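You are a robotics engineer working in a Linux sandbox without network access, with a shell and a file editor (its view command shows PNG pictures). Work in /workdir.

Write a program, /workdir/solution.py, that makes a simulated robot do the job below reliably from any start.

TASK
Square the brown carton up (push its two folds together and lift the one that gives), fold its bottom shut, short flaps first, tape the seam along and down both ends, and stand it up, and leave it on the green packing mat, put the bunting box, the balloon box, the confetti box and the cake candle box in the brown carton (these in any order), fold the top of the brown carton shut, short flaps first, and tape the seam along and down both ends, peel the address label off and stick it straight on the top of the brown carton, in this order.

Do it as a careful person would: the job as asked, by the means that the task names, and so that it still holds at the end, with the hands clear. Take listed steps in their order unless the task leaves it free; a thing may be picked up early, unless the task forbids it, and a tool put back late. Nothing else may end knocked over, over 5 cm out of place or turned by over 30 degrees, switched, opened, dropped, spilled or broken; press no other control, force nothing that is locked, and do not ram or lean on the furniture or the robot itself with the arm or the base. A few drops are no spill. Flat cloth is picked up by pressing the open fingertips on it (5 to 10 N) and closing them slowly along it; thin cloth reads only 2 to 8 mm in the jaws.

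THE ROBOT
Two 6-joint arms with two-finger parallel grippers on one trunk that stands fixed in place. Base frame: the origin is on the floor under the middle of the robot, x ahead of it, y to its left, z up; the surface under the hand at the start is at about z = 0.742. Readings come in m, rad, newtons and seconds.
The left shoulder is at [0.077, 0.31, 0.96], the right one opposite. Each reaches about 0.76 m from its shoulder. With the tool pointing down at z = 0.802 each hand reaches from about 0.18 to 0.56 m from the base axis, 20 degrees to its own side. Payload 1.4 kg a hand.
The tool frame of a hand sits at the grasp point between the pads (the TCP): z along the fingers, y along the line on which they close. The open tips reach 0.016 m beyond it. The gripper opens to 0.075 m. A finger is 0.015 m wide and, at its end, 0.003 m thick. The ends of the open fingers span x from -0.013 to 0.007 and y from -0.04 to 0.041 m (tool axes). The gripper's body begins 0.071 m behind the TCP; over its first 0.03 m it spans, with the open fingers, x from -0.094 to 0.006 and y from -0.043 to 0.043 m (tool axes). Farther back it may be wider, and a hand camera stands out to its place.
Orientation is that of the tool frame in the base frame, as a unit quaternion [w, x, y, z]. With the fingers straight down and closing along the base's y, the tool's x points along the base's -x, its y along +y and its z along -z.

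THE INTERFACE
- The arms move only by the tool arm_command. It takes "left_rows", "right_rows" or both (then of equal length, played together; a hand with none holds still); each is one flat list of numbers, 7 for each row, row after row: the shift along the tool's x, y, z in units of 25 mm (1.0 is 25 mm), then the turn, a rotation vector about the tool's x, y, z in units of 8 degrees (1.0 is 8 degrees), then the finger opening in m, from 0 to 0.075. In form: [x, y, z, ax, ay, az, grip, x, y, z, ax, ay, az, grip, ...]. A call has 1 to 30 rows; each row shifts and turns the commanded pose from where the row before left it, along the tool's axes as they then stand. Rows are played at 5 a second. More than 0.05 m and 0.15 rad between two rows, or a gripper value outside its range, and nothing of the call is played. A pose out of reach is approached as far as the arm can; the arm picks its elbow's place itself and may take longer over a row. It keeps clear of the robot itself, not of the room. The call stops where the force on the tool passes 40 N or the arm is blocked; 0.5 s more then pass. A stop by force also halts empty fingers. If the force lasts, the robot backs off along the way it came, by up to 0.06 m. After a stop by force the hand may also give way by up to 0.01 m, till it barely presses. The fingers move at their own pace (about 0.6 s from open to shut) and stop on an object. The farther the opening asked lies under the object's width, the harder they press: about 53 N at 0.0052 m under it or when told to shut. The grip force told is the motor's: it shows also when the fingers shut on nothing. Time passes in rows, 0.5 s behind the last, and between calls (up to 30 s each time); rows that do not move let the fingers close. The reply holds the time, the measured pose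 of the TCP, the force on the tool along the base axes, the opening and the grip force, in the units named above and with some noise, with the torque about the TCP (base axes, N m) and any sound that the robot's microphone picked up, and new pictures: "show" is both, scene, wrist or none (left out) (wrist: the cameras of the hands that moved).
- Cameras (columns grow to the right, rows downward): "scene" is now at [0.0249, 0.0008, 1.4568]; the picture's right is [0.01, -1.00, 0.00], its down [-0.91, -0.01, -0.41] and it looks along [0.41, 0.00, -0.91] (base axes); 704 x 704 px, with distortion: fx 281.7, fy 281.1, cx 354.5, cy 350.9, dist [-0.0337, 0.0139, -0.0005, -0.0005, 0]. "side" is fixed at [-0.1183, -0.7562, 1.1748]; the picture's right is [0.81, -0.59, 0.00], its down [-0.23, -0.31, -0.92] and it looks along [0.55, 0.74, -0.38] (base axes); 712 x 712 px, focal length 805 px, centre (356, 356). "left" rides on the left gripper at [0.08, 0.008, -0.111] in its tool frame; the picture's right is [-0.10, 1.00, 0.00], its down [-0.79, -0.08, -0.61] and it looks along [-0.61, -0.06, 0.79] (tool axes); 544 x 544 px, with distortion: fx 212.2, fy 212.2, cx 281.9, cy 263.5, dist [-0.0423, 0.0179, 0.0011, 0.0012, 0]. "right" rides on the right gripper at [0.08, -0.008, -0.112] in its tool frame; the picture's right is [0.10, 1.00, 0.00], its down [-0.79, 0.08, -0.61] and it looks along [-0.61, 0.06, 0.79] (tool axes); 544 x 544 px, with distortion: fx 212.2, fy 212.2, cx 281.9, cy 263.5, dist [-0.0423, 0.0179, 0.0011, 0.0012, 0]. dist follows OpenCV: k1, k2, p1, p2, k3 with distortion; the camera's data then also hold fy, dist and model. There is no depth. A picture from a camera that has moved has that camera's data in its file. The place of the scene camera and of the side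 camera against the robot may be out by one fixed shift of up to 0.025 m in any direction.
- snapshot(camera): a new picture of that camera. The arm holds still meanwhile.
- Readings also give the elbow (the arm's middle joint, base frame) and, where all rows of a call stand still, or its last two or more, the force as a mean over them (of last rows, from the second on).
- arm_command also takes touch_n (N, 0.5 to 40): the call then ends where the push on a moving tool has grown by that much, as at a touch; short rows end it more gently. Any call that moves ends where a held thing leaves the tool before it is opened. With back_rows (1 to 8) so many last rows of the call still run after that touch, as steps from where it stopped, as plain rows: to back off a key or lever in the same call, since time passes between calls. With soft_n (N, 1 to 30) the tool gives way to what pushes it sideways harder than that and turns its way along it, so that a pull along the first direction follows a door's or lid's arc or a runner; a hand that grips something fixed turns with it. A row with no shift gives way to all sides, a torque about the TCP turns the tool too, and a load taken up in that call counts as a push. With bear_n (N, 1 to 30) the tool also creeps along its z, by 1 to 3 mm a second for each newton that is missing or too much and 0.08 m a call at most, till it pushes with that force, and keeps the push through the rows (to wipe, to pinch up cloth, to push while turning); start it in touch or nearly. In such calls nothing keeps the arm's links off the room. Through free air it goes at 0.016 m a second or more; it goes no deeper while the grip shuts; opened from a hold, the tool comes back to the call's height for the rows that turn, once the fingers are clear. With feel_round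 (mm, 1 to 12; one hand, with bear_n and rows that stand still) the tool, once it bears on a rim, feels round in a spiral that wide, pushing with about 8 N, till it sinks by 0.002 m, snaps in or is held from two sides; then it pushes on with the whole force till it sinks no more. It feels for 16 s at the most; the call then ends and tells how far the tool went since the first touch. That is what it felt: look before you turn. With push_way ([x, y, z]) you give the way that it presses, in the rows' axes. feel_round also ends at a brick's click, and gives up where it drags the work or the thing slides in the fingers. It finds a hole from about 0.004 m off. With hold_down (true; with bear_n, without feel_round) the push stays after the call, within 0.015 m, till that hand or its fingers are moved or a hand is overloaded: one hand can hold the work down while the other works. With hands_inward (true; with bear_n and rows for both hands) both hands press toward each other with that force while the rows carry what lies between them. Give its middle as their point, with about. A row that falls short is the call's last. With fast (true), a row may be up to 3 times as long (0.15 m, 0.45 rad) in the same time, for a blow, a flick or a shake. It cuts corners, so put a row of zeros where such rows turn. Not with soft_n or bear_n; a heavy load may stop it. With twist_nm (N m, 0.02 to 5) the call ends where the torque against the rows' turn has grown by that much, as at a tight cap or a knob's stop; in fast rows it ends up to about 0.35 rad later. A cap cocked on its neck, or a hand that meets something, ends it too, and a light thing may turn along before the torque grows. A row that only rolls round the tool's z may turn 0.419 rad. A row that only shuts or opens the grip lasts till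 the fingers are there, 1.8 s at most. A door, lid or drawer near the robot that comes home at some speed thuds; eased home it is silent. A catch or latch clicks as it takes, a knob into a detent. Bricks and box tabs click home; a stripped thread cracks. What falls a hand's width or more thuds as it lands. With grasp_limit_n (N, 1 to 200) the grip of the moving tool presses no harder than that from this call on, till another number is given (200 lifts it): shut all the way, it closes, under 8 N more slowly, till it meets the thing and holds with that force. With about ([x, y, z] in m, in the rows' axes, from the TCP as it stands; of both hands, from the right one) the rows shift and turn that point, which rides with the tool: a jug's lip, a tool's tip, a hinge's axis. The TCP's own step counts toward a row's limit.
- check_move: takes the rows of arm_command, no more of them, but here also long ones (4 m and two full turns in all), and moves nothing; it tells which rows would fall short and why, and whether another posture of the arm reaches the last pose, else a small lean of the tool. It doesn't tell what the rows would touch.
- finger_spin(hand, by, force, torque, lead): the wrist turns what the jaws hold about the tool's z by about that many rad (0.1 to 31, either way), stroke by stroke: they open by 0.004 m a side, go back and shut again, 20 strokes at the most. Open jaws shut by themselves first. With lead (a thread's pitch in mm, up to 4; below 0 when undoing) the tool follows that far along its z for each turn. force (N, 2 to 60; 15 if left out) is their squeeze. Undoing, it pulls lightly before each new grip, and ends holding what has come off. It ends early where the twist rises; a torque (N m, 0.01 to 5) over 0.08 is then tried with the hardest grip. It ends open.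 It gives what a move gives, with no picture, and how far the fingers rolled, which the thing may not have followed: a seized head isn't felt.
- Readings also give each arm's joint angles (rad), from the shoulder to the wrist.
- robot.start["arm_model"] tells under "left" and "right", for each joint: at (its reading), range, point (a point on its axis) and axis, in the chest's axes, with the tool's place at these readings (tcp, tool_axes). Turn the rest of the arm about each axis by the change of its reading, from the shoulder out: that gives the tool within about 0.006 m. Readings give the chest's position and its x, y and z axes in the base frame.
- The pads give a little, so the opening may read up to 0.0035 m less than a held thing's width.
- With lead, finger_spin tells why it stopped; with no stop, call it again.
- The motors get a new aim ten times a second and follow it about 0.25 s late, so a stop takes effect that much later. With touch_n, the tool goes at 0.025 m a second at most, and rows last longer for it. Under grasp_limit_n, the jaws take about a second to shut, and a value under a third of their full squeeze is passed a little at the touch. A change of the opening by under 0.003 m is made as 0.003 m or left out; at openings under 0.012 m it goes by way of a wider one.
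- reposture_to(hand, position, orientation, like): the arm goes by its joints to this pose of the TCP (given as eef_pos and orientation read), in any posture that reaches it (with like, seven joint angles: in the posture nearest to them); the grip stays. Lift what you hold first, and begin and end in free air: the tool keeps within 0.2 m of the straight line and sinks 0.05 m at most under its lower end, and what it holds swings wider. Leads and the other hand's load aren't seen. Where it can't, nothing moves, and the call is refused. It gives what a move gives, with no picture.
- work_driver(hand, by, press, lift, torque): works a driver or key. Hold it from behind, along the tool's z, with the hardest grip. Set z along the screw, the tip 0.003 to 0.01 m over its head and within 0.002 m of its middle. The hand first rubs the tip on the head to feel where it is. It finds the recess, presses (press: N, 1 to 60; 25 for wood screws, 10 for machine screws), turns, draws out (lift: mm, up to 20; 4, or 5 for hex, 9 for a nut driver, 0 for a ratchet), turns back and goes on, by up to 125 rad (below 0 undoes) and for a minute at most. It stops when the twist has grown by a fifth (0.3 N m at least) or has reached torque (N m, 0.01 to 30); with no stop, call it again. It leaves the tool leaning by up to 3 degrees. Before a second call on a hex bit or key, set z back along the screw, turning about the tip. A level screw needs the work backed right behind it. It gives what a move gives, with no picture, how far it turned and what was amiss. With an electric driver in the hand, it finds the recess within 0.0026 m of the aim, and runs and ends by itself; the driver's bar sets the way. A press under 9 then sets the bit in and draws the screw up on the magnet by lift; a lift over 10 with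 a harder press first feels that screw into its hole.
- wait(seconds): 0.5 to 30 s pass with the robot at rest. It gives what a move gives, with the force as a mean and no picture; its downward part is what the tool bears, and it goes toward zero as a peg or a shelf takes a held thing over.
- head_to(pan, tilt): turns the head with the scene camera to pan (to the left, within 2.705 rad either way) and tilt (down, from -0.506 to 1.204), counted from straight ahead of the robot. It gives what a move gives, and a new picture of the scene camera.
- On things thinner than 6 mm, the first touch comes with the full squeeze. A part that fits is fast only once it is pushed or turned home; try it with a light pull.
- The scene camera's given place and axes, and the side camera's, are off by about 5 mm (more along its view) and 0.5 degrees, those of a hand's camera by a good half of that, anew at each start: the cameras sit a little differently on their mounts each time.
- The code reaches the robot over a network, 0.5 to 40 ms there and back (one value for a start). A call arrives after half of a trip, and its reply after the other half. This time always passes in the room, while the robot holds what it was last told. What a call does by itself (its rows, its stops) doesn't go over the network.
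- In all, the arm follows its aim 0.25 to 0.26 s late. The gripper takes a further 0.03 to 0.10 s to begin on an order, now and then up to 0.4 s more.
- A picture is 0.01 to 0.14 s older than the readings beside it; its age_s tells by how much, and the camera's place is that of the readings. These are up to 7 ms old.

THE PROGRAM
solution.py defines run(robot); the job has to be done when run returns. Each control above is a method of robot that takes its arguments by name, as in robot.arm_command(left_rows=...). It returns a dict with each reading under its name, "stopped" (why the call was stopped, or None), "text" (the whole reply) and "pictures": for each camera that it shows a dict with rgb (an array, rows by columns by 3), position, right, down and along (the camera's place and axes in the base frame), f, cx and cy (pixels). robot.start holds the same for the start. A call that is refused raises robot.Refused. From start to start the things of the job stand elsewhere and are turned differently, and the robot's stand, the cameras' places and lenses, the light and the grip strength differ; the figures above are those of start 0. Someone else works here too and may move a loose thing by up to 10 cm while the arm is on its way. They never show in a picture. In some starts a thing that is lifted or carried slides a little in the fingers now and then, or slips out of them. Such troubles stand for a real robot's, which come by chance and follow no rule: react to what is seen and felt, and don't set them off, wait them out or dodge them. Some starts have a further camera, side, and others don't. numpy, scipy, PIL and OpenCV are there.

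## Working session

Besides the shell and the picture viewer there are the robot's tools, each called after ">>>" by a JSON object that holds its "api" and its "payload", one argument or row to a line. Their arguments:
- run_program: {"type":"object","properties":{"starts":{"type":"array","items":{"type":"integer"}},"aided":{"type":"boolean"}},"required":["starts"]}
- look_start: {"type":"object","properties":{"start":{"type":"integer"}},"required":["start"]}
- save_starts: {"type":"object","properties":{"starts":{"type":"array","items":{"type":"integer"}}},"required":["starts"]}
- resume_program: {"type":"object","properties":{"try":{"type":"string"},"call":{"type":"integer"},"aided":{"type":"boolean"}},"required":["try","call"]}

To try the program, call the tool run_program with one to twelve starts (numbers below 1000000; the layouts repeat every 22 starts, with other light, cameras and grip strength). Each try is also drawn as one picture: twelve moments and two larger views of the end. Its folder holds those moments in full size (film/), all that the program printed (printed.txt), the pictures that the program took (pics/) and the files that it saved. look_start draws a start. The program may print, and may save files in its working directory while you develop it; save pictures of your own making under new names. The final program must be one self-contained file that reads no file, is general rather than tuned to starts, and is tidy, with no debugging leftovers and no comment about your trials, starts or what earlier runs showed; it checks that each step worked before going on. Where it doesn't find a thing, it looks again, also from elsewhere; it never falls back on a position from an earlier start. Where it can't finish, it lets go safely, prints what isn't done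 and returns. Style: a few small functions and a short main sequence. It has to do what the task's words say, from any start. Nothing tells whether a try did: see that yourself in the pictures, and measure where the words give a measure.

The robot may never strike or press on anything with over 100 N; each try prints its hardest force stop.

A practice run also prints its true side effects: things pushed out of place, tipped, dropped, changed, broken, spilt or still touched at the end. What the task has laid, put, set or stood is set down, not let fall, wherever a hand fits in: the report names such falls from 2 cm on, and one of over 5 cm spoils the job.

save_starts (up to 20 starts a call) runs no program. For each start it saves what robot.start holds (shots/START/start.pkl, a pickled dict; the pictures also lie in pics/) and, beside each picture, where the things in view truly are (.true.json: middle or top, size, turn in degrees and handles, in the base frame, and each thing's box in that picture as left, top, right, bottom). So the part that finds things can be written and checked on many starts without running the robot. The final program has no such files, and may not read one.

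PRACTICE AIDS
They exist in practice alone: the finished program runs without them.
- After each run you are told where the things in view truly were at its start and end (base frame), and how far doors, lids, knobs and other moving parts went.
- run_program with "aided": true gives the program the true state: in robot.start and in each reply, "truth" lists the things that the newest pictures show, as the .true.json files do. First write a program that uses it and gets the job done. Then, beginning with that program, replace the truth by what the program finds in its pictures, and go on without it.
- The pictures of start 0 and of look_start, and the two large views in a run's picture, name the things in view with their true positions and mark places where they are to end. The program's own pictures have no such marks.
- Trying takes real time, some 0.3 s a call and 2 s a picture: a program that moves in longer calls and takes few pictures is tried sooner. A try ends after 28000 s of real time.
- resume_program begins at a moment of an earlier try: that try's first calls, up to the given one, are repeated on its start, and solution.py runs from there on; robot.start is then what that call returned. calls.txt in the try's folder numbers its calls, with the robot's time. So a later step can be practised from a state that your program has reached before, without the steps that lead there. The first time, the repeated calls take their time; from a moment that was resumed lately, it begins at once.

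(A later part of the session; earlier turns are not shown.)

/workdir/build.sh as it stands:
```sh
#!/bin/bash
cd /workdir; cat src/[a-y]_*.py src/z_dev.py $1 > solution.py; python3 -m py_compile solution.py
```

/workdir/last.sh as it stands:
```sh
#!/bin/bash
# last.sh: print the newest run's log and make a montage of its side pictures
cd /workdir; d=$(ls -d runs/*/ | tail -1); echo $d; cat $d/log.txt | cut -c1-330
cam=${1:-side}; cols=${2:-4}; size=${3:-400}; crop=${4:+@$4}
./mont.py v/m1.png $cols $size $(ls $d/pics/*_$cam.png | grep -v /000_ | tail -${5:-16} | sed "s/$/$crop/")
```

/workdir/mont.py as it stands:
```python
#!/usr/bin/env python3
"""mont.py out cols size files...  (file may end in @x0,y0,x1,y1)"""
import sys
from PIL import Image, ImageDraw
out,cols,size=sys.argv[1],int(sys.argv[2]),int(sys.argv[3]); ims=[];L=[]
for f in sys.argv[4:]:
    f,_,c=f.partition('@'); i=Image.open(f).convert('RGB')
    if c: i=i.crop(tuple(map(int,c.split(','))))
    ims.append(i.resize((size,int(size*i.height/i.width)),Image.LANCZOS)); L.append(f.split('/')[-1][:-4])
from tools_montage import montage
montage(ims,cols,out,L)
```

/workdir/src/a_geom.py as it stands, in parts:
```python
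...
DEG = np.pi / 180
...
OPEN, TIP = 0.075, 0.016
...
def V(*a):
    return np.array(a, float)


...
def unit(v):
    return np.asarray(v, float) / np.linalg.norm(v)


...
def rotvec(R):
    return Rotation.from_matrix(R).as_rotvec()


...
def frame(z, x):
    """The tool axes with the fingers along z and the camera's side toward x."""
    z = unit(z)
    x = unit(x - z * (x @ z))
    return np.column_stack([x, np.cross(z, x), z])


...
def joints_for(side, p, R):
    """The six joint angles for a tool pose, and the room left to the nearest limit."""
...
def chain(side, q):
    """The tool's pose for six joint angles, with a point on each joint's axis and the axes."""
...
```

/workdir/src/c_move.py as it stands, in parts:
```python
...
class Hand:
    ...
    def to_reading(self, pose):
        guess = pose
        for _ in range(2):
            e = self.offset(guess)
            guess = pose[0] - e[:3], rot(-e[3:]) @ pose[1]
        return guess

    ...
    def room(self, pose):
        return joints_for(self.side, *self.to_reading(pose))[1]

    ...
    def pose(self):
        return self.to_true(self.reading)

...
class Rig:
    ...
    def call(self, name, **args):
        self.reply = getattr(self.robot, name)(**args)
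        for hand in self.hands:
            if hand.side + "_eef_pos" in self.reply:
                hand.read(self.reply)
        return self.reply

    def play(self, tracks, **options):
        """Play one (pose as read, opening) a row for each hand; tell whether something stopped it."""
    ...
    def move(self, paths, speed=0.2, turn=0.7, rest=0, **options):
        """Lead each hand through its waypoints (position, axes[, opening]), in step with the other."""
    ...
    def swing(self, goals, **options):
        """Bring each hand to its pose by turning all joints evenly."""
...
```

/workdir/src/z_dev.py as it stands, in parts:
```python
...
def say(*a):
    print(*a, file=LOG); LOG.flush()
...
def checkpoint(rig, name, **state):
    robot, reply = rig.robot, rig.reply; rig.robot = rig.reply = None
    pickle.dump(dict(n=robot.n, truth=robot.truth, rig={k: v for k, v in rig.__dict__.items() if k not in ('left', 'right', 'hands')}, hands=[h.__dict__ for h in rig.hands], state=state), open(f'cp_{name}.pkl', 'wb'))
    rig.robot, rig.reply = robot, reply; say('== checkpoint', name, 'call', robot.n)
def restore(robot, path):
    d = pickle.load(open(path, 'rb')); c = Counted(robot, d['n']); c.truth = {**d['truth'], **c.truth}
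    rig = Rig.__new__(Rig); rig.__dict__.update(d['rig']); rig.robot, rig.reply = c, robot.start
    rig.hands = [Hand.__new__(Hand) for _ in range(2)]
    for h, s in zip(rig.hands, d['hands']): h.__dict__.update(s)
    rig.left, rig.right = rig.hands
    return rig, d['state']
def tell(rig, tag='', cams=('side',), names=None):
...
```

View /workdir/v/m1.png

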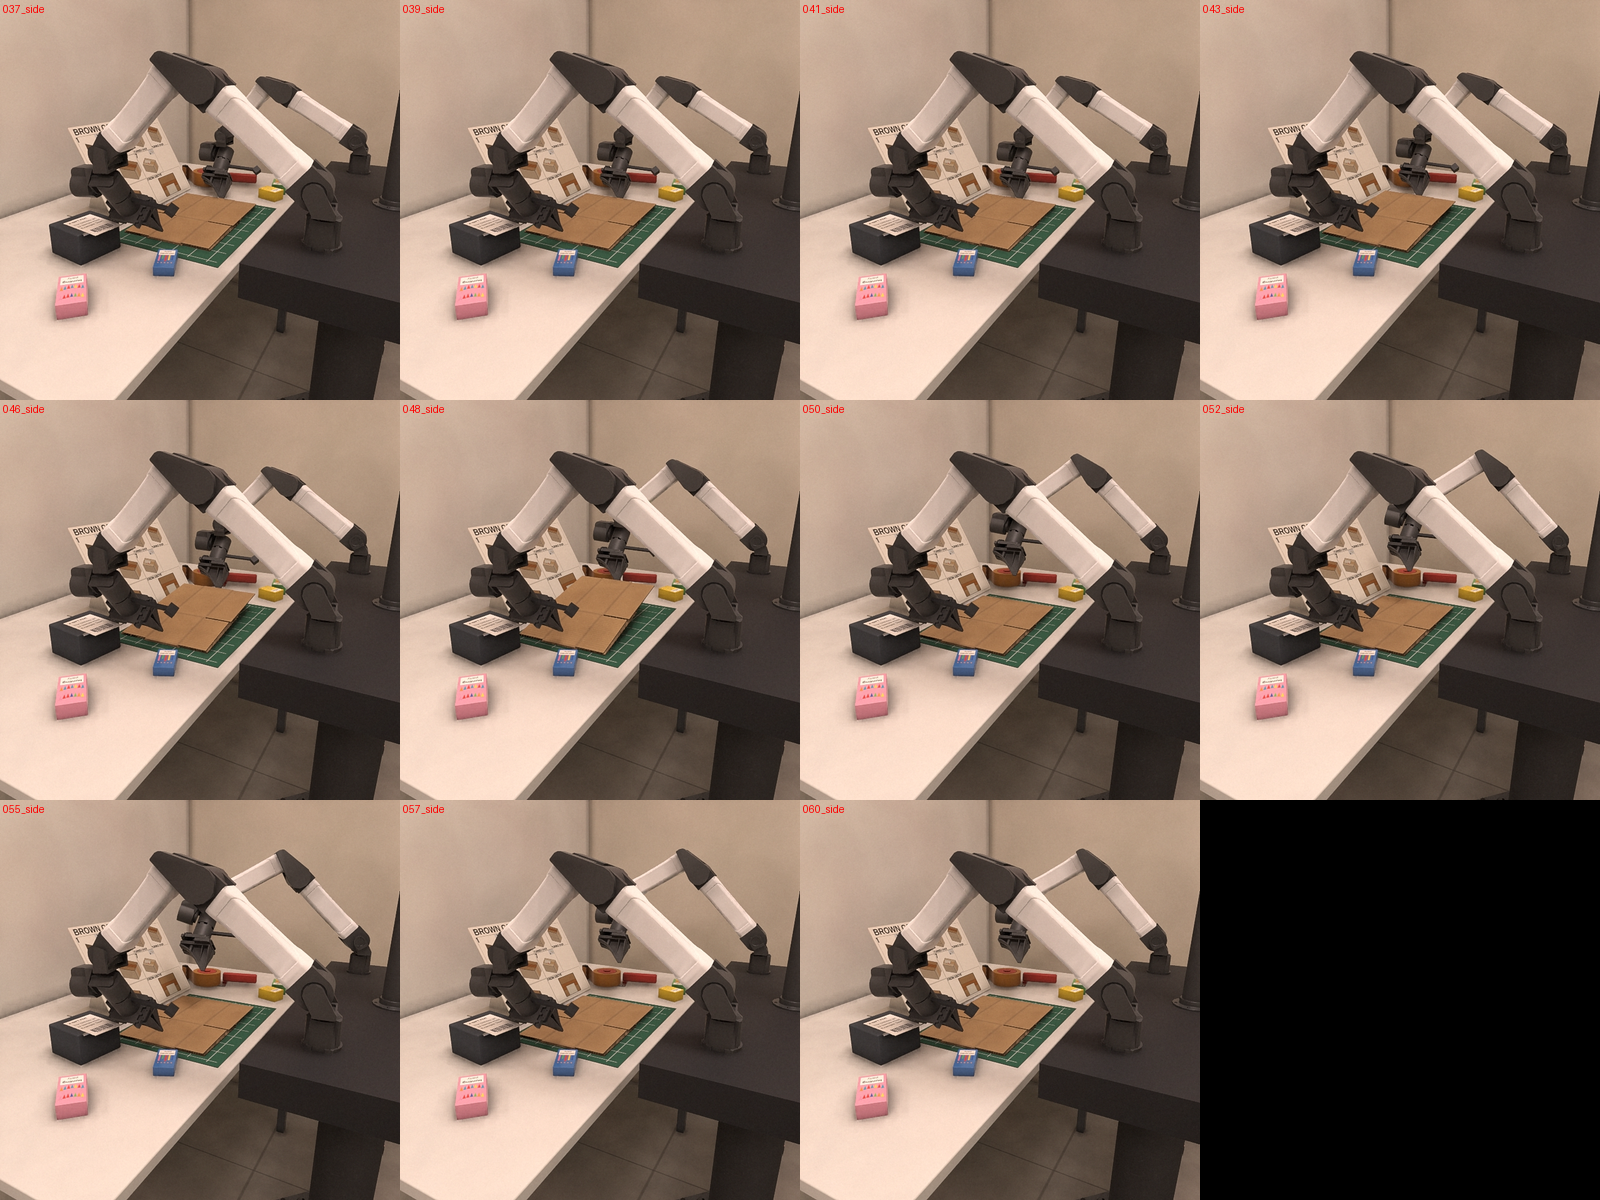

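```bash
cd /workdir; cat > e1.py <<'E'
def experiment(robot):
    rig,_=restore(robot,'/workdir/runs/006_start7/cp_cal.pkl'); L,R=rig.hands; T=rig.robot.truth
    def get():
        c=T['brown carton']; C=V(*c['centre'][:2],0.742); a=c['yaw']*DEG; u=V(np.cos(a),np.sin(a),0); return C,u,np.cross(Z,u)
    C,u,v=get()
    def tip(p,Rm,g=0.0): return (p-Rm[:,2]*TIP,Rm,g)
    RL=frame(-Z+0.3*X-0.2*Y,-X); RR=frame(-Z+0.3*X+0.2*Y,-X)
    a,b=C-0.04*u-0.03*v,C+0.17*u-0.03*v
    rig.swing({L:tip(a+0.08*Z,RL),R:tip(b+0.08*Z,RR)})
    rig.move({L:[tip(a+0.008*Z,RL)],R:[tip(b+0.010*Z,RR)]},speed=0.08,rest=2); tell(rig,'press')
    C2=V(0.41,0.045,0.742); a,b=C2+0.04*Y-0.03*X,C2-0.17*Y-0.03*X
    rig.move({L:[tip(a+0.008*Z,RL)],R:[tip(b+0.010*Z,RR)]},speed=0.08,rest=2); tell(rig,'dragged')
    rig.move({L:[tip(a+0.08*Z,RL)],R:[tip(b+0.08*Z,RR)]},speed=0.1,rest=2); tell(rig,'up',('scene',))
    checkpoint(rig,'drag')
    C,u,v=get()
    RL=frame(-Z*np.cos(0.6)+u*np.sin(0.6),-v); RR=frame(-Z*np.cos(0.7)-u*np.sin(0.7),-v)
    lf=C-0.108*u; hinge=C+0.105*u; rf=C+0.258*u
    rig.swing({L:tip(lf-0.02*u+0.08*Z,RL),R:tip(rf+0.01*u+0.08*Z,RR)})
    zl=zr=0.002
    rig.move({L:[tip(lf-0.02*u+zl*Z,RL)],R:[tip(rf+0.01*u+zr*Z,RR)]},speed=0.1)
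    rig.move({L:[tip(lf-0.002*u+zl*Z,RL)],R:[tip(rf+0.002*u+zr*Z,RR)]},speed=0.03)
    tell(rig,'at folds')
    for d in (0.008,0.012):
        rig.move({R:[tip(rf-d*u+zr*Z,RR)]},speed=0.03,rest=2); tell(rig,'push %.3f'%d)
    for th in (8,20,35,50,70,90):
        t=th*DEG; rig.move({R:[tip(hinge+0.138*(u*np.cos(t)+Z*np.sin(t))+0.004*(u*np.sin(t)),RR)]},speed=0.06,rest=2); tell(rig,'arc %d'%th)
    checkpoint(rig,'sq')
    rig.move({R:[tip(hinge+0.138*Z+0.13*u,RR)]},speed=0.05,rest=2); tell(rig,'released')
    rig.call('wait',seconds=10); tell(rig,'later',('side','scene'))
E
./build.sh e1.py
```

```text
(no output)
```

>>> {"api": "resume_program", "payload": {
  "try": "006_start7",
  "call": 25,
  "aided": true
}}

```text
start 7: the program ran to its end; ended at 79 s after 32 calls; force stops 0; side effects: post carton is still touched; picture: runs/008_start7/film.png
truly, at the start (base frame, m): brown carton middle [0.454, 0.11, 0.744], turned -88.0 degrees; green packing mat top [0.435, 0.05, 0.742], turned -90.0 degrees; bunting box middle [0.458, 0.515, 0.755], turned 44.0 degrees; brown carton inside top [0.41, 0.109, 0.82], turned -88.0 degrees; balloon box middle [0.323, -0.36, 0.758], turned -169.0 degrees; confetti box middle [0.325, -0.263, 0.757], turned -109.0 degrees; cake candle box middle [0.379, 0.318, 0.751], turned 25.0 degrees; address label middle [0.562, 0.345, 0.816], turned -98.0 degrees; brown carton back bottom flap middle [0.37, -0.042, 0.753], turned to 0.0 degrees (shut 90.0, open 0.0); brown carton left bottom flap middle [0.369, 0.138, 0.75], turned to 0.0 degrees (shut 90.0, open 0.0); brown carton right bottom flap middle [0.374, -0.072, 0.746], turned to -0.0 degrees (shut 90.0, open 0.0); brown carton front bottom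 flap middle [0.366, 0.107, 0.744], turned to 0.0 degrees (shut 90.0, open 0.0); brown carton left wall middle [0.454, 0.14, 0.75], turned to 2.0 degrees (shut 90.0, open 0.0); brown carton back wall middle [0.459, -0.04, 0.753], turned to 178.0 degrees (shut 90.0, open 0.0); brown carton left top flap middle [0.539, 0.142, 0.75], turned to 0.0 degrees (shut 90.0, open 0.0); label feeder middle [0.588, 0.341, 0.777], turned -98.0 degrees
truly, at the end (base frame, m): brown carton middle [0.436, 0.1, 0.744], turned -90.0 degrees; green packing mat top [0.435, 0.05, 0.742], turned -90.0 degrees; bunting box middle [0.458, 0.515, 0.755], turned 44.0 degrees; brown carton inside top [0.392, 0.1, 0.82], turned -90.0 degrees; balloon box middle [0.323, -0.36, 0.758], turned -169.0 degrees; confetti box middle [0.325, -0.263, 0.757], turned -109.0 degrees; cake candle box middle [0.379, 0.318, 0.751], turned 25.0 degrees; address label middle [0.562, 0.345, 0.816], turned -98.0 degrees; brown carton left wall middle [0.436, 0.13, 0.75], turned to 2.0 degrees (shut 90.0, open 0.0); brown carton left bottom flap middle [0.351, 0.13, 0.75], turned to 0.2 degrees (shut 90.0, open 0.0); brown carton left top flap middle [0.521, 0.129, 0.75], turned to 0.0 degrees (shut 90.0, open 0.0); brown carton front bottom flap middle [0.347, 0.1, 0.744], turned to 0.2 degrees (shut 90.0, open 0.0); brown carton front top flap middle [0.525, 0.099, 0.744], turned to 0.3 degrees (shut 90.0, open 0.0); brown carton right wall middle [0.435, -0.081, 0.746], turned to 2.0 degrees (shut 90.0, open 0.0); label feeder middle [0.588, 0.341, 0.777], turned -98.0 degrees; brown carton back wall middle [0.435, -0.05, 0.753], turned to 178.0 degrees (shut 90.0, open 0.0)
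truly, parts that move: brown carton back bottom flap turns from 90 (shut) to 0 (open) degrees: 0 at the start, 0 to 0.4 on the way, 0.4 at the end; brown carton left bottom flap turns from 90 (shut) to 0 (open) degrees: 0 at the start, 0 to 0.2 on the way, 0.2 at the end; brown carton right bottom flap turns from 90 (shut) to 0 (open) degrees: -0 at the start, -0 to -0 on the way, -0 at the end; brown carton front bottom flap turns from 90 (shut) to 0 (open) degrees: 0 at the start, 0 to 0.2 on the way, 0.2 at the end; brown carton left wall turns from 90 (shut) to 0 (open) degrees: 2 at the start, 2 to 2 on the way, 2 at the end; brown carton back wall turns from 90 (shut) to 0 (open) degrees: 178 at the start, 178 to 178 on the way, 178 at the end; brown carton left top flap turns from 90 (shut) to 0 (open) degrees: 0 at the start, 0 to 0 on the way, 0 at the end; brown carton back top flap turns from 90 (shut) to 0 (open) degrees: 0 at the start, 0 to 0.3 on the way, 0.3 at the end
```

```bash
cd /workdir; ./last.sh side 4 400 80,150,560,520 12
```

```text
runs/008_start7/
[28] press L [0.418 0.152 0.768] [-1.  1.  4.] R [ 0.426 -0.063  0.771] [-1. -1.  9.] 
       back B=0, back T=0, back wall=178, brown carton [0.455, 0.11, 0.744] y-88.0 t0, front B=0, left B=0, left T=0, left wall=2, right B=-0
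[30] dragged L [0.39  0.096 0.769] [3. 4. 8.] R [ 0.388 -0.12   0.772] [2. 1. 3.] 
       back B=0, back wall=178, brown carton [0.435, 0.072, 0.744] y-90.0 t0, front B=0, front T=0, left B=0, left T=0, left wall=2, right B=-0
[32] up L [0.376 0.09  0.836] [-0. -0. -1.] R [ 0.374 -0.127  0.837] [ 0. -0. -1.] 
       back B=0, back wall=178, brown carton [0.435, 0.072, 0.744] y-90.0 t0, front B=0, front T=0, left B=0, left T=0, left wall=2, right B=-0
== checkpoint drag call 32
[36] at folds L [0.434 0.192 0.758] [ 1. -0. -0.] R [ 0.434 -0.2    0.756] [-0. -0. -0.] 
       back B=0, back wall=178, brown carton [0.435, 0.072, 0.744] y-90.0 t0, front B=0, front T=0, left B=0, left T=0, left wall=2, right B=-0
[38] push 0.008 L [0.434 0.192 0.758] [ 1. -0. -0.] R [ 0.433 -0.189  0.755] [ 1. -0. -0.] 
       back B=0, back T=0, back wall=178, brown carton [0.435, 0.074, 0.744] y-90.0 t0, front B=0, front T=0, left B=0, left T=0, left wall=2
[40] push 0.012 L [0.434 0.192 0.758] [1. 0. 0.] R [ 0.434 -0.186  0.755] [ 1. -1. -1.] 
       back B=0, back T=0, back wall=178, brown carton [0.435, 0.078, 0.744] y-90.0 t0, front B=0, left B=0, left T=0, left wall=2, right B=-0
[42] arc 8 L [0.434 0.192 0.757] [ 1.  1. -0.] R [ 0.435 -0.184  0.769] [ 1. -2. -1.] 
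       back B=0, back T=0, back wall=178, brown carton [0.436, 0.079, 0.748] y-90.0 t2, front B=0, left B=0, left T=0, left wall=2, right B=-0
[44] arc 20 L [0.434 0.194 0.757] [ 1.  2. -0.] R [ 0.434 -0.179  0.799] [ 1. -3. -1.] 
       back B=0, back T=0, back wall=178, brown carton [0.436, 0.081, 0.757] y-90.0 t7, front B=0, front T=0, left B=0, left T=0, left wall=2
[46] arc 35 L [0.434 0.194 0.756] [1. 3. 2.] R [ 0.435 -0.172  0.825] [ 0. -8.  0.] 
       back B=0, back T=0, back wall=178, brown carton [0.436, 0.084, 0.764] y-90.0 t11, front B=0, front T=0, left B=0, left T=0, left wall=2
[48] arc 50 L [0.434 0.198 0.757] [1. 7. 5.] R [ 0.436 -0.16   0.846] [  0. -15.   3.] 
       back B=0, back T=0, back wall=178, brown carton [0.437, 0.089, 0.77] y-90.0 t14, front B=0, front T=0, left B=0, left T=0, left wall=2
[50] arc 70 L [0.434 0.203 0.756] [ 1. 12.  9.] R [ 0.434 -0.145  0.86 ] [  0. -26.   7.] 
       back B=0, back T=0, back wall=178, brown carton [0.437, 0.097, 0.774] y-90.0 t17, front B=0, front T=0, left B=0, left T=0, left wall=2
   [51] stop: stopped in row 7 (right hand): the arm was blocked (hand on something outside); the commanded pose is now the measured one
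[52] arc 90 L [0.434 0.212 0.757] [ 1. 16. 14.] R [ 0.431 -0.139  0.857] [ -2. -39.   9.] 
       back B=0, back T=0, back wall=178, brown carton [0.436, 0.1, 0.744] y-90.0 t0, front B=0, front T=0, left B=0, left T=0, left wall=2
== checkpoint sq call 52
[54] released L [0.434 0.212 0.757] [0. 2. 3.] R [ 0.434 -0.2    0.896] [ 0.  0. -1.] 
       back B=0, back wall=178, brown carton [0.436, 0.1, 0.744] y-90.0 t0, front B=0, front T=0, left B=0, left T=0, left wall=2
[57] later L [0.434 0.212 0.757] [1. 2. 3.] R [ 0.435 -0.2    0.897] [ 0.  0. -0.] 
       back B=0, back wall=178, brown carton [0.436, 0.1, 0.744] y-90.0 t0, front B=0, front T=0, left B=0, left T=0, left wall=2
```

View /workdir/v/m1.png

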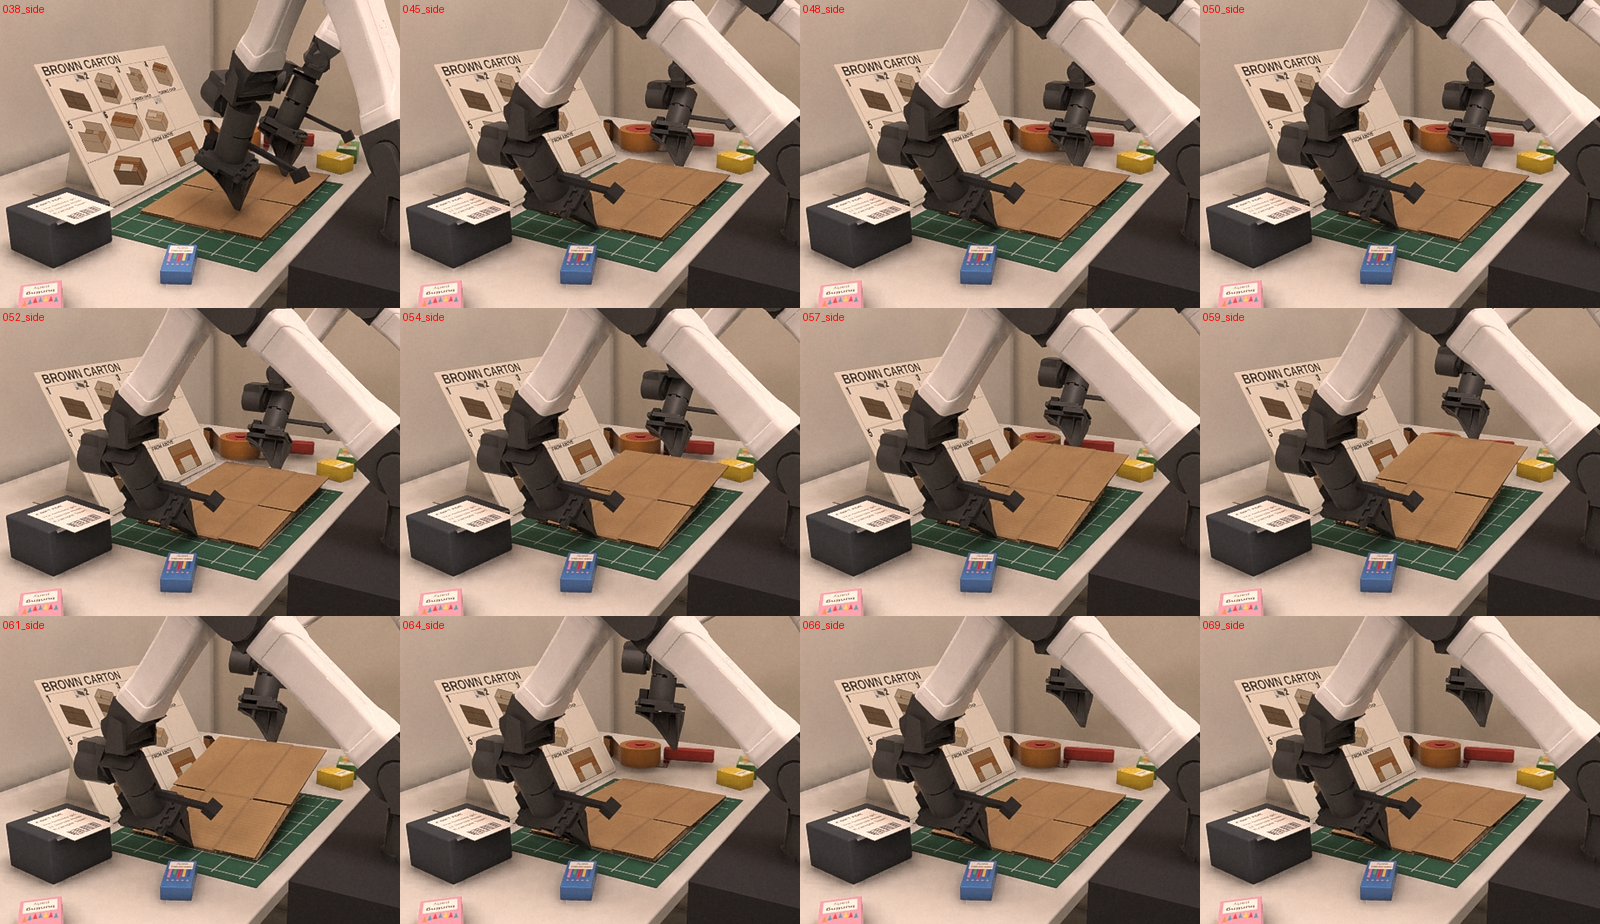

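```bash
cd /workdir; cat > e1.py <<'E'
def experiment(robot):
    rig,_=restore(robot,'/workdir/runs/008_start7/cp_drag.pkl'); L,R=rig.hands; T=rig.robot.truth
    def get():
        c=T['brown carton']; C=V(*c['centre'][:2],0.742); a=c['yaw']*DEG; u=V(np.cos(a),np.sin(a),0); return C,u,np.cross(Z,u)
    def tip(p,Rm,g=0.0): return (p-Rm[:,2]*TIP,Rm,g)
    C,u,v=get()
    RL=frame(-Z+0.05*v,-v); RR=frame(-Z+0.05*v,-v)
    lf=C-0.108*u; hinge=C+0.105*u; rf=C+0.258*u
    rig.swing({L:tip(lf-0.02*u+0.08*Z,RL),R:tip(rf+0.02*u+0.08*Z,RR)})
    zl=zr=0.002
    rig.move({L:[tip(lf-0.02*u+zl*Z,RL)],R:[tip(rf+0.02*u+zr*Z,RR)]},speed=0.1)
    for d in (0.003,0.007,0.011,0.015,0.019,0.023):
        rig.move({L:[tip(lf+d*u+zl*Z,RL)],R:[tip(rf-d*u+zr*Z,RR)]},speed=0.03,rest=2); t=tell(rig,'push %.3f'%d)
        if T['brown carton left wall']['now']>4: break
    for z in (0.01,0.02,0.04):
        rig.move({R:[tip(rf-d*u+z*Z,RR)]},speed=0.03,rest=2); t=tell(rig,'lift %.3f'%z)
E
./build.sh e1.py
```

```text
(no output)
```

>>> {"api": "resume_program", "payload": {
  "try": "008_start7",
  "call": 32,
  "aided": true
}}

```text
start 7: the program ran to its end; ended at 64 s after 20 calls; force stops 0; side effects: post carton left is still touched; post carton back is still touched; picture: runs/009_start7/film.png
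truly, at the start (base frame, m): brown carton middle [0.454, 0.11, 0.744], turned -88.0 degrees; green packing mat top [0.435, 0.05, 0.742], turned -90.0 degrees; bunting box middle [0.458, 0.515, 0.755], turned 44.0 degrees; brown carton inside top [0.41, 0.109, 0.82], turned -88.0 degrees; balloon box middle [0.323, -0.36, 0.758], turned -169.0 degrees; confetti box middle [0.325, -0.263, 0.757], turned -109.0 degrees; cake candle box middle [0.379, 0.318, 0.751], turned 25.0 degrees; address label middle [0.562, 0.345, 0.816], turned -98.0 degrees; brown carton back bottom flap middle [0.37, -0.042, 0.753], turned to 0.0 degrees (shut 90.0, open 0.0); brown carton left bottom flap middle [0.369, 0.138, 0.75], turned to 0.0 degrees (shut 90.0, open 0.0); brown carton right bottom flap middle [0.374, -0.072, 0.746], turned to -0.0 degrees (shut 90.0, open 0.0); brown carton front bottom flap middle [0.366, 0.107, 0.744], turned to 0.0 degrees (shut 90.0, open 0.0); brown carton left wall middle [0.454, 0.14, 0.75], turned to 2.0 degrees (shut 90.0, open 0.0); brown carton back wall middle [0.459, -0.04, 0.753], turned to 178.0 degrees (shut 90.0, open 0.0); brown carton left top flap middle [0.539, 0.142, 0.75], turned to 0.0 degrees (shut 90.0, open 0.0); label feeder middle [0.588, 0.341, 0.777], turned -98.0 degrees
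truly, at the end (base frame, m): brown carton middle [0.433, 0.074, 0.753], turned -90.0 degrees; green packing mat top [0.435, 0.05, 0.742], turned -90.0 degrees; bunting box middle [0.458, 0.515, 0.755], turned 44.0 degrees; brown carton inside top [0.388, 0.081, 0.83], turned -90.0 degrees; balloon box middle [0.323, -0.36, 0.758], turned -169.0 degrees; confetti box middle [0.325, -0.263, 0.757], turned -109.0 degrees; cake candle box middle [0.379, 0.318, 0.751], turned 25.0 degrees; address label middle [0.562, 0.345, 0.816], turned -98.0 degrees; brown carton left wall middle [0.433, 0.104, 0.757], turned to 2.0 degrees (shut 90.0, open 0.0); brown carton right wall middle [0.432, -0.106, 0.773], turned to 2.0 degrees (shut 90.0, open 0.0); brown carton back wall middle [0.433, -0.075, 0.776], turned to 178.0 degrees (shut 90.0, open 0.0); brown carton left bottom flap middle [0.348, 0.104, 0.757], turned to 0.0 degrees (shut 90.0, open 0.0); brown carton left top flap middle [0.518, 0.104, 0.757], turned to 0.0 degrees (shut 90.0, open 0.0); brown carton right bottom flap middle [0.348, -0.105, 0.773], turned to -0.0 degrees (shut 90.0, open 0.0); brown carton front bottom flap middle [0.344, 0.074, 0.753], turned to 0.0 degrees (shut 90.0, open 0.0); brown carton front top flap middle [0.522, 0.073, 0.753], turned to 0.0 degrees (shut 90.0, open 0.0)
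truly, parts that move: brown carton back bottom flap turns from 90 (shut) to 0 (open) degrees: 0 at the start, 0 to 0 on the way, 0 at the end; brown carton left bottom flap turns from 90 (shut) to 0 (open) degrees: 0 at the start, 0 to 0 on the way, 0 at the end; brown carton right bottom flap turns from 90 (shut) to 0 (open) degrees: -0 at the start, -0 to -0 on the way, -0 at the end; brown carton front bottom flap turns from 90 (shut) to 0 (open) degrees: 0 at the start, 0 to 0 on the way, 0 at the end; brown carton left wall turns from 90 (shut) to 0 (open) degrees: 2 at the start, 2 to 2 on the way, 2 at the end; brown carton back wall turns from 90 (shut) to 0 (open) degrees: 178 at the start, 178 to 178 on the way, 178 at the end; brown carton left top flap turns from 90 (shut) to 0 (open) degrees: 0 at the start, 0 to 0 on the way, 0 at the end; brown carton back top flap turns from 90 (shut) to 0 (open) degrees: 0 at the start, 0 to 0 on the way, 0 at the end
```

```bash
cd /workdir; ./last.sh side 3 500 80,150,560,520 3
```

```text
runs/009_start7/
[36] push 0.003 L [0.434 0.178 0.763] [-1.  1.  0.] R [ 0.434 -0.185  0.761] [-1. -1.  1.] 
       back B=0, back wall=178, brown carton [0.435, 0.073, 0.744] y-90.0 t0, front B=0, front T=0, left B=0, left T=0, left wall=2, right B=-0
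[38] push 0.007 L [0.434 0.177 0.762] [-1.  2.  2.] R [ 0.434 -0.184  0.761] [-2. -3.  1.] 
       back B=0, back wall=178, brown carton [0.435, 0.073, 0.744] y-90.0 t0, front B=0, front T=0, left B=0, left T=0, left wall=2, right B=-0
[40] push 0.011 L [0.434 0.176 0.762] [-1.  4.  1.] R [ 0.434 -0.183  0.761] [-1. -3.  1.] 
       back B=0, back wall=178, brown carton [0.435, 0.073, 0.744] y-90.0 t0, front B=0, front T=0, left B=0, left T=0, left wall=2, right B=-0
[42] push 0.015 L [0.434 0.176 0.762] [-1.  4.  2.] R [ 0.434 -0.183  0.761] [-1. -5.  1.] 
       back B=0, back wall=178, brown carton [0.435, 0.073, 0.744] y-90.0 t0, front B=0, front T=0, left B=0, left T=0, left wall=2, right B=-0
[44] push 0.019 L [0.434 0.175 0.762] [-1.  6.  2.] R [ 0.434 -0.182  0.761] [-1. -6.  2.] 
       back B=0, back wall=178, brown carton [0.435, 0.073, 0.744] y-90.0 t0, front B=0, front T=0, left B=0, left T=0, left wall=2, right B=-0
[46] push 0.023 L [0.433 0.175 0.763] [-1.  7.  1.] R [ 0.432 -0.181  0.761] [-1. -7.  0.] 
       back B=0, back T=0, back wall=178, brown carton [0.433, 0.073, 0.744] y-90.0 t0, front B=0, front T=0, left B=0, left T=0, left wall=2
[48] lift 0.010 L [0.432 0.175 0.763] [-0.  6.  0.] R [ 0.431 -0.181  0.766] [ 1. -6. -1.] 
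       back B=0, back wall=178, brown carton [0.432, 0.073, 0.745] y-90.0 t1, front B=0, front T=0, left B=0, left T=0, left wall=2, right B=-0
[50] lift 0.020 L [0.432 0.175 0.763] [0. 6. 2.] R [ 0.431 -0.181  0.775] [ 0. -5. -1.] 
       back B=0, back T=0, back wall=178, brown carton [0.432, 0.073, 0.747] y-90.0 t2, front B=0, front T=0, left B=0, left T=0, left wall=2
[52] lift 0.040 L [0.432 0.175 0.763] [-0.  6.  2.] R [ 0.432 -0.179  0.795] [-0. -4. -1.] 
       back B=0, back T=0, back wall=178, brown carton [0.433, 0.074, 0.753] y-90.0 t5, front B=0, front T=0, left B=0, left T=0, left wall=2
```

```bash
cd /workdir; cat >> src/z_dev.py <<'E'
def tip(p,Rm,g=0.0): return (p-Rm[:,2]*TIP,Rm,g)
def flat(T):
    c=T['brown carton']; C=V(*c['centre'][:2],0.742); a=c['yaw']*DEG; u=V(np.cos(a),np.sin(a),0); return C,u,np.cross(Z,u)
def stiff(rig,h):
    q0=joints_for(h.side,*h.aim)[0]; q1=joints_for(h.side,*h.reading)[0]; p,_,P,A=chain(h.side,q1); J=np.vstack([np.cross(A,p-P).T,A.T])
    say('     ',h.side,'dq',q1-q0,'tau',(J.T@np.r_[h.force,rig.reply[h.side+'_wrist_torque']]).round(2))
E
cat > e1.py <<'E'
def experiment(robot):
    rig,_=restore(robot,'/workdir/runs/008_start7/cp_drag.pkl'); L,R=rig.hands; T=rig.robot.truth
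    C,u,v=flat(T)
    RL=frame(-Z+0.05*v,-v); RR=frame(-Z+0.05*v,-v)
    lf=C-0.108*u; hinge=C+0.105*u; rf=C+0.258*u
    rig.swing({L:tip(lf-0.02*u+0.08*Z,RL),R:tip(rf+0.02*u+0.08*Z,RR)})
    zl=zr=0.001
    rig.move({L:[tip(lf-0.02*u+zl*Z,RL)],R:[tip(rf+0.02*u+zr*Z,RR)]},speed=0.1)
    want={L:tip(lf-0.003*u+zl*Z,RL),R:tip(rf+0.003*u+zr*Z,RR)}
    rig.move({h:[want[h]] for h in want},speed=0.03)
    K=V(80,80,80,40,10,10)
    for F in (3,6,9,12,15,18,22,26,30):
        tr={}
        for h in want:
            q=joints_for(h.side,*h.to_reading(want[h][:2]))[0]; p,Rm,P,A=chain(h.side,q); J=np.cross(A,p+Rm[:,2]*0.008-P)
            q0=joints_for(h.side,*h.aim)[0]; q1=q+J@(u*h.s*F)/K
            tr[h]=[(chain(h.side,q0+(q1-q0)*min(1,(n+1)/3))[:2],0.0) for n in range(5)]
        rig.play(tr); 
        for h in want: stiff(rig,h)
        tell(rig,'push %d'%F); say('     tilt',[(rotvec(h.pose[1]@want[h][1].T)/DEG).round(1) for h in want])
        if T['brown carton left wall']['now']>4: break
E
./build.sh e1.py
```

```text
(no output)
```

>>> {"api": "resume_program", "payload": {
  "try": "008_start7",
  "call": 32,
  "aided": true
}}

```text
start 7: the program ran to its end; ended at 67 s after 21 calls; force stops 0; side effects: none; picture: runs/010_start7/film.png
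truly, at the start (base frame, m): brown carton middle [0.454, 0.11, 0.744], turned -88.0 degrees; green packing mat top [0.435, 0.05, 0.742], turned -90.0 degrees; bunting box middle [0.458, 0.515, 0.755], turned 44.0 degrees; brown carton inside top [0.41, 0.109, 0.82], turned -88.0 degrees; balloon box middle [0.323, -0.36, 0.758], turned -169.0 degrees; confetti box middle [0.325, -0.263, 0.757], turned -109.0 degrees; cake candle box middle [0.379, 0.318, 0.751], turned 25.0 degrees; address label middle [0.562, 0.345, 0.816], turned -98.0 degrees; brown carton back bottom flap middle [0.37, -0.042, 0.753], turned to 0.0 degrees (shut 90.0, open 0.0); brown carton left bottom flap middle [0.369, 0.138, 0.75], turned to 0.0 degrees (shut 90.0, open 0.0); brown carton right bottom flap middle [0.374, -0.072, 0.746], turned to -0.0 degrees (shut 90.0, open 0.0); brown carton front bottom flap middle [0.366, 0.107, 0.744], turned to 0.0 degrees (shut 90.0, open 0.0); brown carton left wall middle [0.454, 0.14, 0.75], turned to 2.0 degrees (shut 90.0, open 0.0); brown carton back wall middle [0.459, -0.04, 0.753], turned to 178.0 degrees (shut 90.0, open 0.0); brown carton left top flap middle [0.539, 0.142, 0.75], turned to 0.0 degrees (shut 90.0, open 0.0); label feeder middle [0.588, 0.341, 0.777], turned -98.0 degrees
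truly, at the end (base frame, m): brown carton middle [0.389, 0.092, 0.744], turned -87.0 degrees; green packing mat top [0.435, 0.05, 0.742], turned -90.0 degrees; bunting box middle [0.458, 0.515, 0.755], turned 44.0 degrees; brown carton inside top [0.345, 0.089, 0.82], turned -87.0 degrees; balloon box middle [0.323, -0.36, 0.758], turned -169.0 degrees; confetti box middle [0.325, -0.263, 0.757], turned -109.0 degrees; cake candle box middle [0.379, 0.318, 0.751], turned 25.0 degrees; address label middle [0.562, 0.345, 0.816], turned -98.0 degrees; brown carton left wall middle [0.388, 0.122, 0.75], turned to 2.0 degrees (shut 90.0, open 0.0); brown carton back wall middle [0.398, -0.058, 0.753], turned to 178.0 degrees (shut 90.0, open 0.0); brown carton left bottom flap middle [0.303, 0.117, 0.75], turned to 0.1 degrees (shut 90.0, open 0.0); brown carton front bottom flap middle [0.301, 0.087, 0.744], turned to 0.3 degrees (shut 90.0, open 0.0); brown carton left top flap middle [0.473, 0.127, 0.75], turned to -0.0 degrees (shut 90.0, open 0.0); brown carton back bottom flap middle [0.309, -0.063, 0.753], turned to 0.2 degrees (shut 90.0, open 0.0); brown carton front top flap middle [0.478, 0.097, 0.744], turned to 0.4 degrees (shut 90.0, open 0.0); brown carton back top flap middle [0.487, -0.053, 0.753], turned to 0.1 degrees (shut 90.0, open 0.0)
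truly, parts that move: brown carton back bottom flap turns from 90 (shut) to 0 (open) degrees: 0 at the start, 0 to 0.2 on the way, 0.2 at the end; brown carton left bottom flap turns from 90 (shut) to 0 (open) degrees: 0 at the start, 0 to 0.1 on the way, 0.1 at the end; brown carton right bottom flap turns from 90 (shut) to 0 (open) degrees: -0 at the start, -0 to 0.1 on the way, 0.1 at the end; brown carton front bottom flap turns from 90 (shut) to 0 (open) degrees: 0 at the start, 0 to 0.3 on the way, 0.3 at the end; brown carton left wall turns from 90 (shut) to 0 (open) degrees: 2 at the start, 2 to 2 on the way, 2 at the end; brown carton back wall turns from 90 (shut) to 0 (open) degrees: 178 at the start, 178 to 178 on the way, 178 at the end; brown carton left top flap turns from 90 (shut) to 0 (open) degrees: 0 at the start, -0.1 to 0 on the way, -0 at the end; brown carton front top flap turns from 90 (shut) to 0 (open) degrees: 0 at the start, 0 to 0.5 on the way, 0.4 at the end
```

```bash
cd /workdir; ./last.sh side 3 500 80,150,560,520 3
```

```text
runs/010_start7/
      left dq [ 0.006 -0.004  0.01   0.005  0.033  0.014] tau [ 1.35 -0.14  0.16  0.22  0.58  0.14]
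      right dq [-0.005  0.001  0.002  0.009 -0.037 -0.014] tau [-1.38  0.28  0.44  0.24 -0.66 -0.22]
[37] push 3 L [0.431 0.177 0.761] [0. 4. 1.] R [ 0.433 -0.184  0.76 ] [ 0. -4. -0.] 
       back B=0, back T=0, back wall=178, brown carton [0.434, 0.073, 0.744] y-90.0 t0, front B=0, left B=0, left T=0, left wall=2, right B=-0
     tilt [array([-1. ,  0.3, -0.5]), array([0.7, 0.2, 0.6])]
      left dq [ 0.009 -0.002  0.006  0.038  0.092  0.032] tau [2.91 0.93 1.47 0.87 1.32 0.36]
      right dq [-0.012 -0.002  0.006  0.036 -0.085 -0.028] tau [-3.05  0.69  0.99  0.54 -1.29 -0.25]
[39] push 6 L [0.427 0.176 0.763] [-1.  8. -1.] R [ 0.428 -0.182  0.763] [ 0. -8. -1.] 
       back B=0, back T=0, back wall=178, brown carton [0.429, 0.073, 0.746] y-90.0 t0, front B=0, front T=0, left B=0, left T=0, left wall=2
     tilt [array([-0.2,  1.2, -1.4]), array([0.6, 1.2, 1. ])]
      left dq [0.017 0.    0.005 0.065 0.145 0.047] tau [4.55 1.14 1.95 1.19 2.09 0.47]
      right dq [-0.013 -0.001  0.004  0.061 -0.149 -0.042] tau [-4.71  0.89  1.63  1.03 -2.05 -0.48]
[41] push 9 L [0.423 0.175 0.764] [-1. 13. -0.] R [ 0.425 -0.18   0.765] [ -0. -13.  -0.] 
       back B=0, back T=0, back wall=178, brown carton [0.425, 0.074, 0.748] y-90.0 t1, front B=0, left B=0, left T=0, left wall=2, right B=-0
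     tilt [array([ 0.3,  2.1, -1.9]), array([-0.4,  1.6,  1.8])]
      left dq [0.022 0.004 0.006 0.093 0.201 0.059] tau [6.27 1.37 2.19 1.31 2.9  0.66]
      right dq [-0.02   0.003  0.003  0.082 -0.198 -0.054] tau [-6.45  1.1   2.29  1.49 -2.8  -0.59]
[43] push 12 L [0.418 0.174 0.765] [-0. 17. -1.] R [ 0.422 -0.178  0.765] [ -1. -18.   0.] 
       back B=0, back T=0, back wall=178, brown carton [0.42, 0.075, 0.748] y-90.0 t2, front B=0, left B=0, left T=0, left wall=2, right B=-0
     tilt [array([ 1. ,  3.2, -2.3]), array([-0.5,  2.3,  2.1])]
      left dq [0.027 0.004 0.007 0.124 0.256 0.074] tau [7.93 1.73 2.66 1.56 3.71 0.79]
      right dq [-0.027  0.003  0.006  0.105 -0.248 -0.067] tau [-8.14  1.56  2.95  1.87 -3.55 -0.79]
[45] push 15 L [0.412 0.173 0.767] [ 0. 22. -1.] R [ 0.418 -0.176  0.767] [ -1. -22.  -0.] 
       back B=0, back T=0, back wall=178, brown carton [0.415, 0.075, 0.75] y-89.0 t3, front B=0, left B=0, left T=0, left wall=2, right B=-0
     tilt [array([ 1.5,  4.3, -2.9]), array([-0.8,  3.1,  2.5])]
      left dq [0.033 0.004 0.014 0.149 0.308 0.094] tau [9.27 2.01 3.04 1.76 4.39 0.95]
      right dq [-0.03   0.002  0.014  0.119 -0.301 -0.082] tau [-9.85  1.33  2.39  1.48 -4.28 -0.84]
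[47] push 18 L [0.406 0.172 0.769] [ 1. 26. -1.] R [ 0.414 -0.174  0.768] [  3. -26.  -0.] 
       back B=0, back T=0, back wall=178, brown carton [0.409, 0.076, 0.751] y-89.0 t3, front B=0, front T=0, left B=0, left T=-0, left wall=2
     tilt [array([ 2. ,  5.4, -3.7]), array([-1.1,  3.6,  3.2])]
      left dq [0.035 0.006 0.011 0.213 0.385 0.116] tau [11.11  2.75  4.6   2.79  5.37  1.16]
      right dq [-0.035  0.007  0.006  0.162 -0.371 -0.099] tau [-11.91   2.06   4.11   2.64  -5.24  -1.17]
[49] push 22 L [0.395 0.172 0.774] [-1. 33. -1.] R [ 0.408 -0.171  0.771] [  0. -33.   0.] 
       back B=0, back wall=178, brown carton [0.399, 0.077, 0.755] y-88.0 t4, front B=0, front T=0, left B=0, left T=-0, left wall=2, right B=-0
     tilt [array([ 3.4,  7.8, -4.9]), array([-1.7,  4.8,  3.9])]
   [50] stop: stopped in row 4 (left hand): the arm was blocked (hand on something outside); the commanded pose is now the measured one
      left dq [0.028 0.006 0.007 0.271 0.44  0.137] tau [-0.04  0.06  0.38  0.33  0.02  0.04]
      right dq [-0.03   0.007  0.008  0.193 -0.422 -0.123] tau [ 0.05 -0.31 -0.33 -0.14 -0.01 -0.04]
[51] push 26 L [0.386 0.183 0.778] [-1.  0.  0.] R [ 0.403 -0.181  0.772] [1. 0. 0.] 
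       back B=0, back T=0, back wall=178, brown carton [0.391, 0.077, 0.744] y-88.0 t0, front B=0, front T=0, left B=0, left T=-0, left wall=2
     tilt [array([ 7.3,  9.9, -6.7]), array([-5.1,  5.8,  5.7])]
      left dq [0.025 0.019 0.013 0.245 0.374 0.128] tau [ 0.04 -0.12 -0.05  0.01  0.   -0.  ]
      right dq [-0.025  0.023 -0.002  0.188 -0.365 -0.109] tau [ 0.04 -0.06  0.13  0.16  0.01 -0.01]
[53] push 30 L [0.377 0.133 0.776] [0. 0. 0.] R [ 0.395 -0.131  0.774] [-0. -0.  0.] 
       back B=0, back T=0, back wall=178, brown carton [0.389, 0.092, 0.744] y-87.0 t0, front B=0, front T=0, left B=0, left T=-0, left wall=2
     tilt [array([-3.9, 11.3, -6.1]), array([5.6, 7.6, 5.3])]
```

```bash
cd /workdir; cat > e1.py <<'E'
def experiment(robot):
    rig,_=restore(robot,'/workdir/runs/008_start7/cp_drag.pkl'); L,R=rig.hands; T=rig.robot.truth
    C,u,v=flat(T)
    pit=33*DEG; d=unit(v+0.45*u); zt=d*np.cos(pit)-Z*np.sin(pit)
    RL=frame(zt,np.cross(Z,d)*-1); RR=frame(-Z+0.5*v-0.45*u,u)
    e=C+0.075*u-0.1265*v; far=C+0.085*u+0.130*v
    say([h.room(p[:2]) for h,p in ((L,tip(e,RL)),(R,tip(far,RR)))])
    rig.swing({L:tip(e-0.02*d+0.08*Z,RL),R:tip(far+0.02*v+0.08*Z,RR)})
    rig.move({L:[tip(e-0.02*d+0.0065*Z,RL)],R:[tip(far+0.02*v+0.003*Z,RR)]},speed=0.08)
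    rig.move({R:[tip(far+0.003*Z,RR)]},speed=0.03)
    rig.call('snapshot',camera='left'); tell(rig,'before')
    for k in (0.0,0.008,0.016,0.024):
        rig.move({L:[tip(e+k*d+0.0065*Z,RL)]},speed=0.02,rest=2); tell(rig,'in %.3f'%k); rig.call('snapshot',camera='left')
    checkpoint(rig,'in',e=e,d=d,RL=RL)
    up=RL[:,1]*np.sign(RL[2,1])
    for g in (0.025,0.05,0.075):
        rig.move({L:[tip(e+k*d+0.0055*Z+up*g/2,RL,g)]},speed=0.02,rest=3); tell(rig,'open %.3f'%g); say(L.opening,rig.reply['left_finger_force'])
    checkpoint(rig,'open',e=e,d=d,RL=RL)
    rig.move({L:[tip(e+k*d+0.0065*Z,RL,0)]},speed=0.03,rest=3); tell(rig,'closed again')
E
./build.sh e1.py
```

```text
(no output)
```

>>> {"api": "resume_program", "payload": {
  "try": "008_start7",
  "call": 32,
  "aided": true
}}

```text
start 7: the program ran to its end; ended at 62 s after 19 calls; force stops 0; side effects: none; picture: runs/011_start7/film.png
truly, at the start (base frame, m): brown carton middle [0.454, 0.11, 0.744], turned -88.0 degrees; green packing mat top [0.435, 0.05, 0.742], turned -90.0 degrees; bunting box middle [0.458, 0.515, 0.755], turned 44.0 degrees; brown carton inside top [0.41, 0.109, 0.82], turned -88.0 degrees; balloon box middle [0.323, -0.36, 0.758], turned -169.0 degrees; confetti box middle [0.325, -0.263, 0.757], turned -109.0 degrees; cake candle box middle [0.379, 0.318, 0.751], turned 25.0 degrees; address label middle [0.562, 0.345, 0.816], turned -98.0 degrees; brown carton back bottom flap middle [0.37, -0.042, 0.753], turned to 0.0 degrees (shut 90.0, open 0.0); brown carton left bottom flap middle [0.369, 0.138, 0.75], turned to 0.0 degrees (shut 90.0, open 0.0); brown carton right bottom flap middle [0.374, -0.072, 0.746], turned to -0.0 degrees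 (shut 90.0, open 0.0); brown carton front bottom flap middle [0.366, 0.107, 0.744], turned to 0.0 degrees (shut 90.0, open 0.0); brown carton left wall middle [0.454, 0.14, 0.75], turned to 2.0 degrees (shut 90.0, open 0.0); brown carton back wall middle [0.459, -0.04, 0.753], turned to 178.0 degrees (shut 90.0, open 0.0); brown carton left top flap middle [0.539, 0.142, 0.75], turned to 0.0 degrees (shut 90.0, open 0.0); label feeder middle [0.588, 0.341, 0.777], turned -98.0 degrees
truly, at the end (base frame, m): brown carton middle [0.435, 0.072, 0.744], turned -90.0 degrees; green packing mat top [0.435, 0.05, 0.742], turned -90.0 degrees; bunting box middle [0.458, 0.515, 0.755], turned 44.0 degrees; brown carton inside top [0.39, 0.072, 0.82], turned -90.0 degrees; balloon box middle [0.323, -0.36, 0.758], turned -169.0 degrees; confetti box middle [0.325, -0.263, 0.757], turned -109.0 degrees; cake candle box middle [0.379, 0.318, 0.751], turned 25.0 degrees; address label middle [0.562, 0.345, 0.816], turned -98.0 degrees; brown carton back bottom flap middle [0.346, -0.078, 0.753], turned to 0.0 degrees (shut 90.0, open 0.0); brown carton back top flap middle [0.524, -0.078, 0.753], turned to 0.0 degrees (shut 90.0, open 0.0); brown carton back wall middle [0.435, -0.078, 0.753], turned to 178.0 degrees (shut 90.0, open 0.0); brown carton right bottom flap middle [0.35, -0.108, 0.746], turned to -0.0 degrees (shut 90.0, open 0.0); brown carton front bottom flap middle [0.346, 0.072, 0.744], turned to 0.0 degrees (shut 90.0, open 0.0); brown carton left bottom flap middle [0.35, 0.102, 0.75], turned to 0.0 degrees (shut 90.0, open 0.0); brown carton front top flap middle [0.524, 0.072, 0.744], turned to 0.0 degrees (shut 90.0, open 0.0); brown carton left wall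 middle [0.435, 0.102, 0.75], turned to 2.0 degrees (shut 90.0, open 0.0)
truly, parts that move: brown carton back bottom flap turns from 90 (shut) to 0 (open) degrees: 0 at the start, 0 to 0 on the way, 0 at the end; brown carton left bottom flap turns from 90 (shut) to 0 (open) degrees: 0 at the start, 0 to 0 on the way, 0 at the end; brown carton right bottom flap turns from 90 (shut) to 0 (open) degrees: -0 at the start, -0 to -0 on the way, -0 at the end; brown carton front bottom flap turns from 90 (shut) to 0 (open) degrees: 0 at the start, 0 to 0 on the way, 0 at the end; brown carton left wall turns from 90 (shut) to 0 (open) degrees: 2 at the start, 2 to 2 on the way, 2 at the end; brown carton back wall turns from 90 (shut) to 0 (open) degrees: 178 at the start, 178 to 178 on the way, 178 at the end; brown carton left top flap turns from 90 (shut) to 0 (open) degrees: 0 at the start, 0 to 0 on the way, 0 at the end; brown carton front top flap turns from 90 (shut) to 0 (open) degrees: 0 at the start, 0 to 0 on the way, 0 at the end
EXC
```

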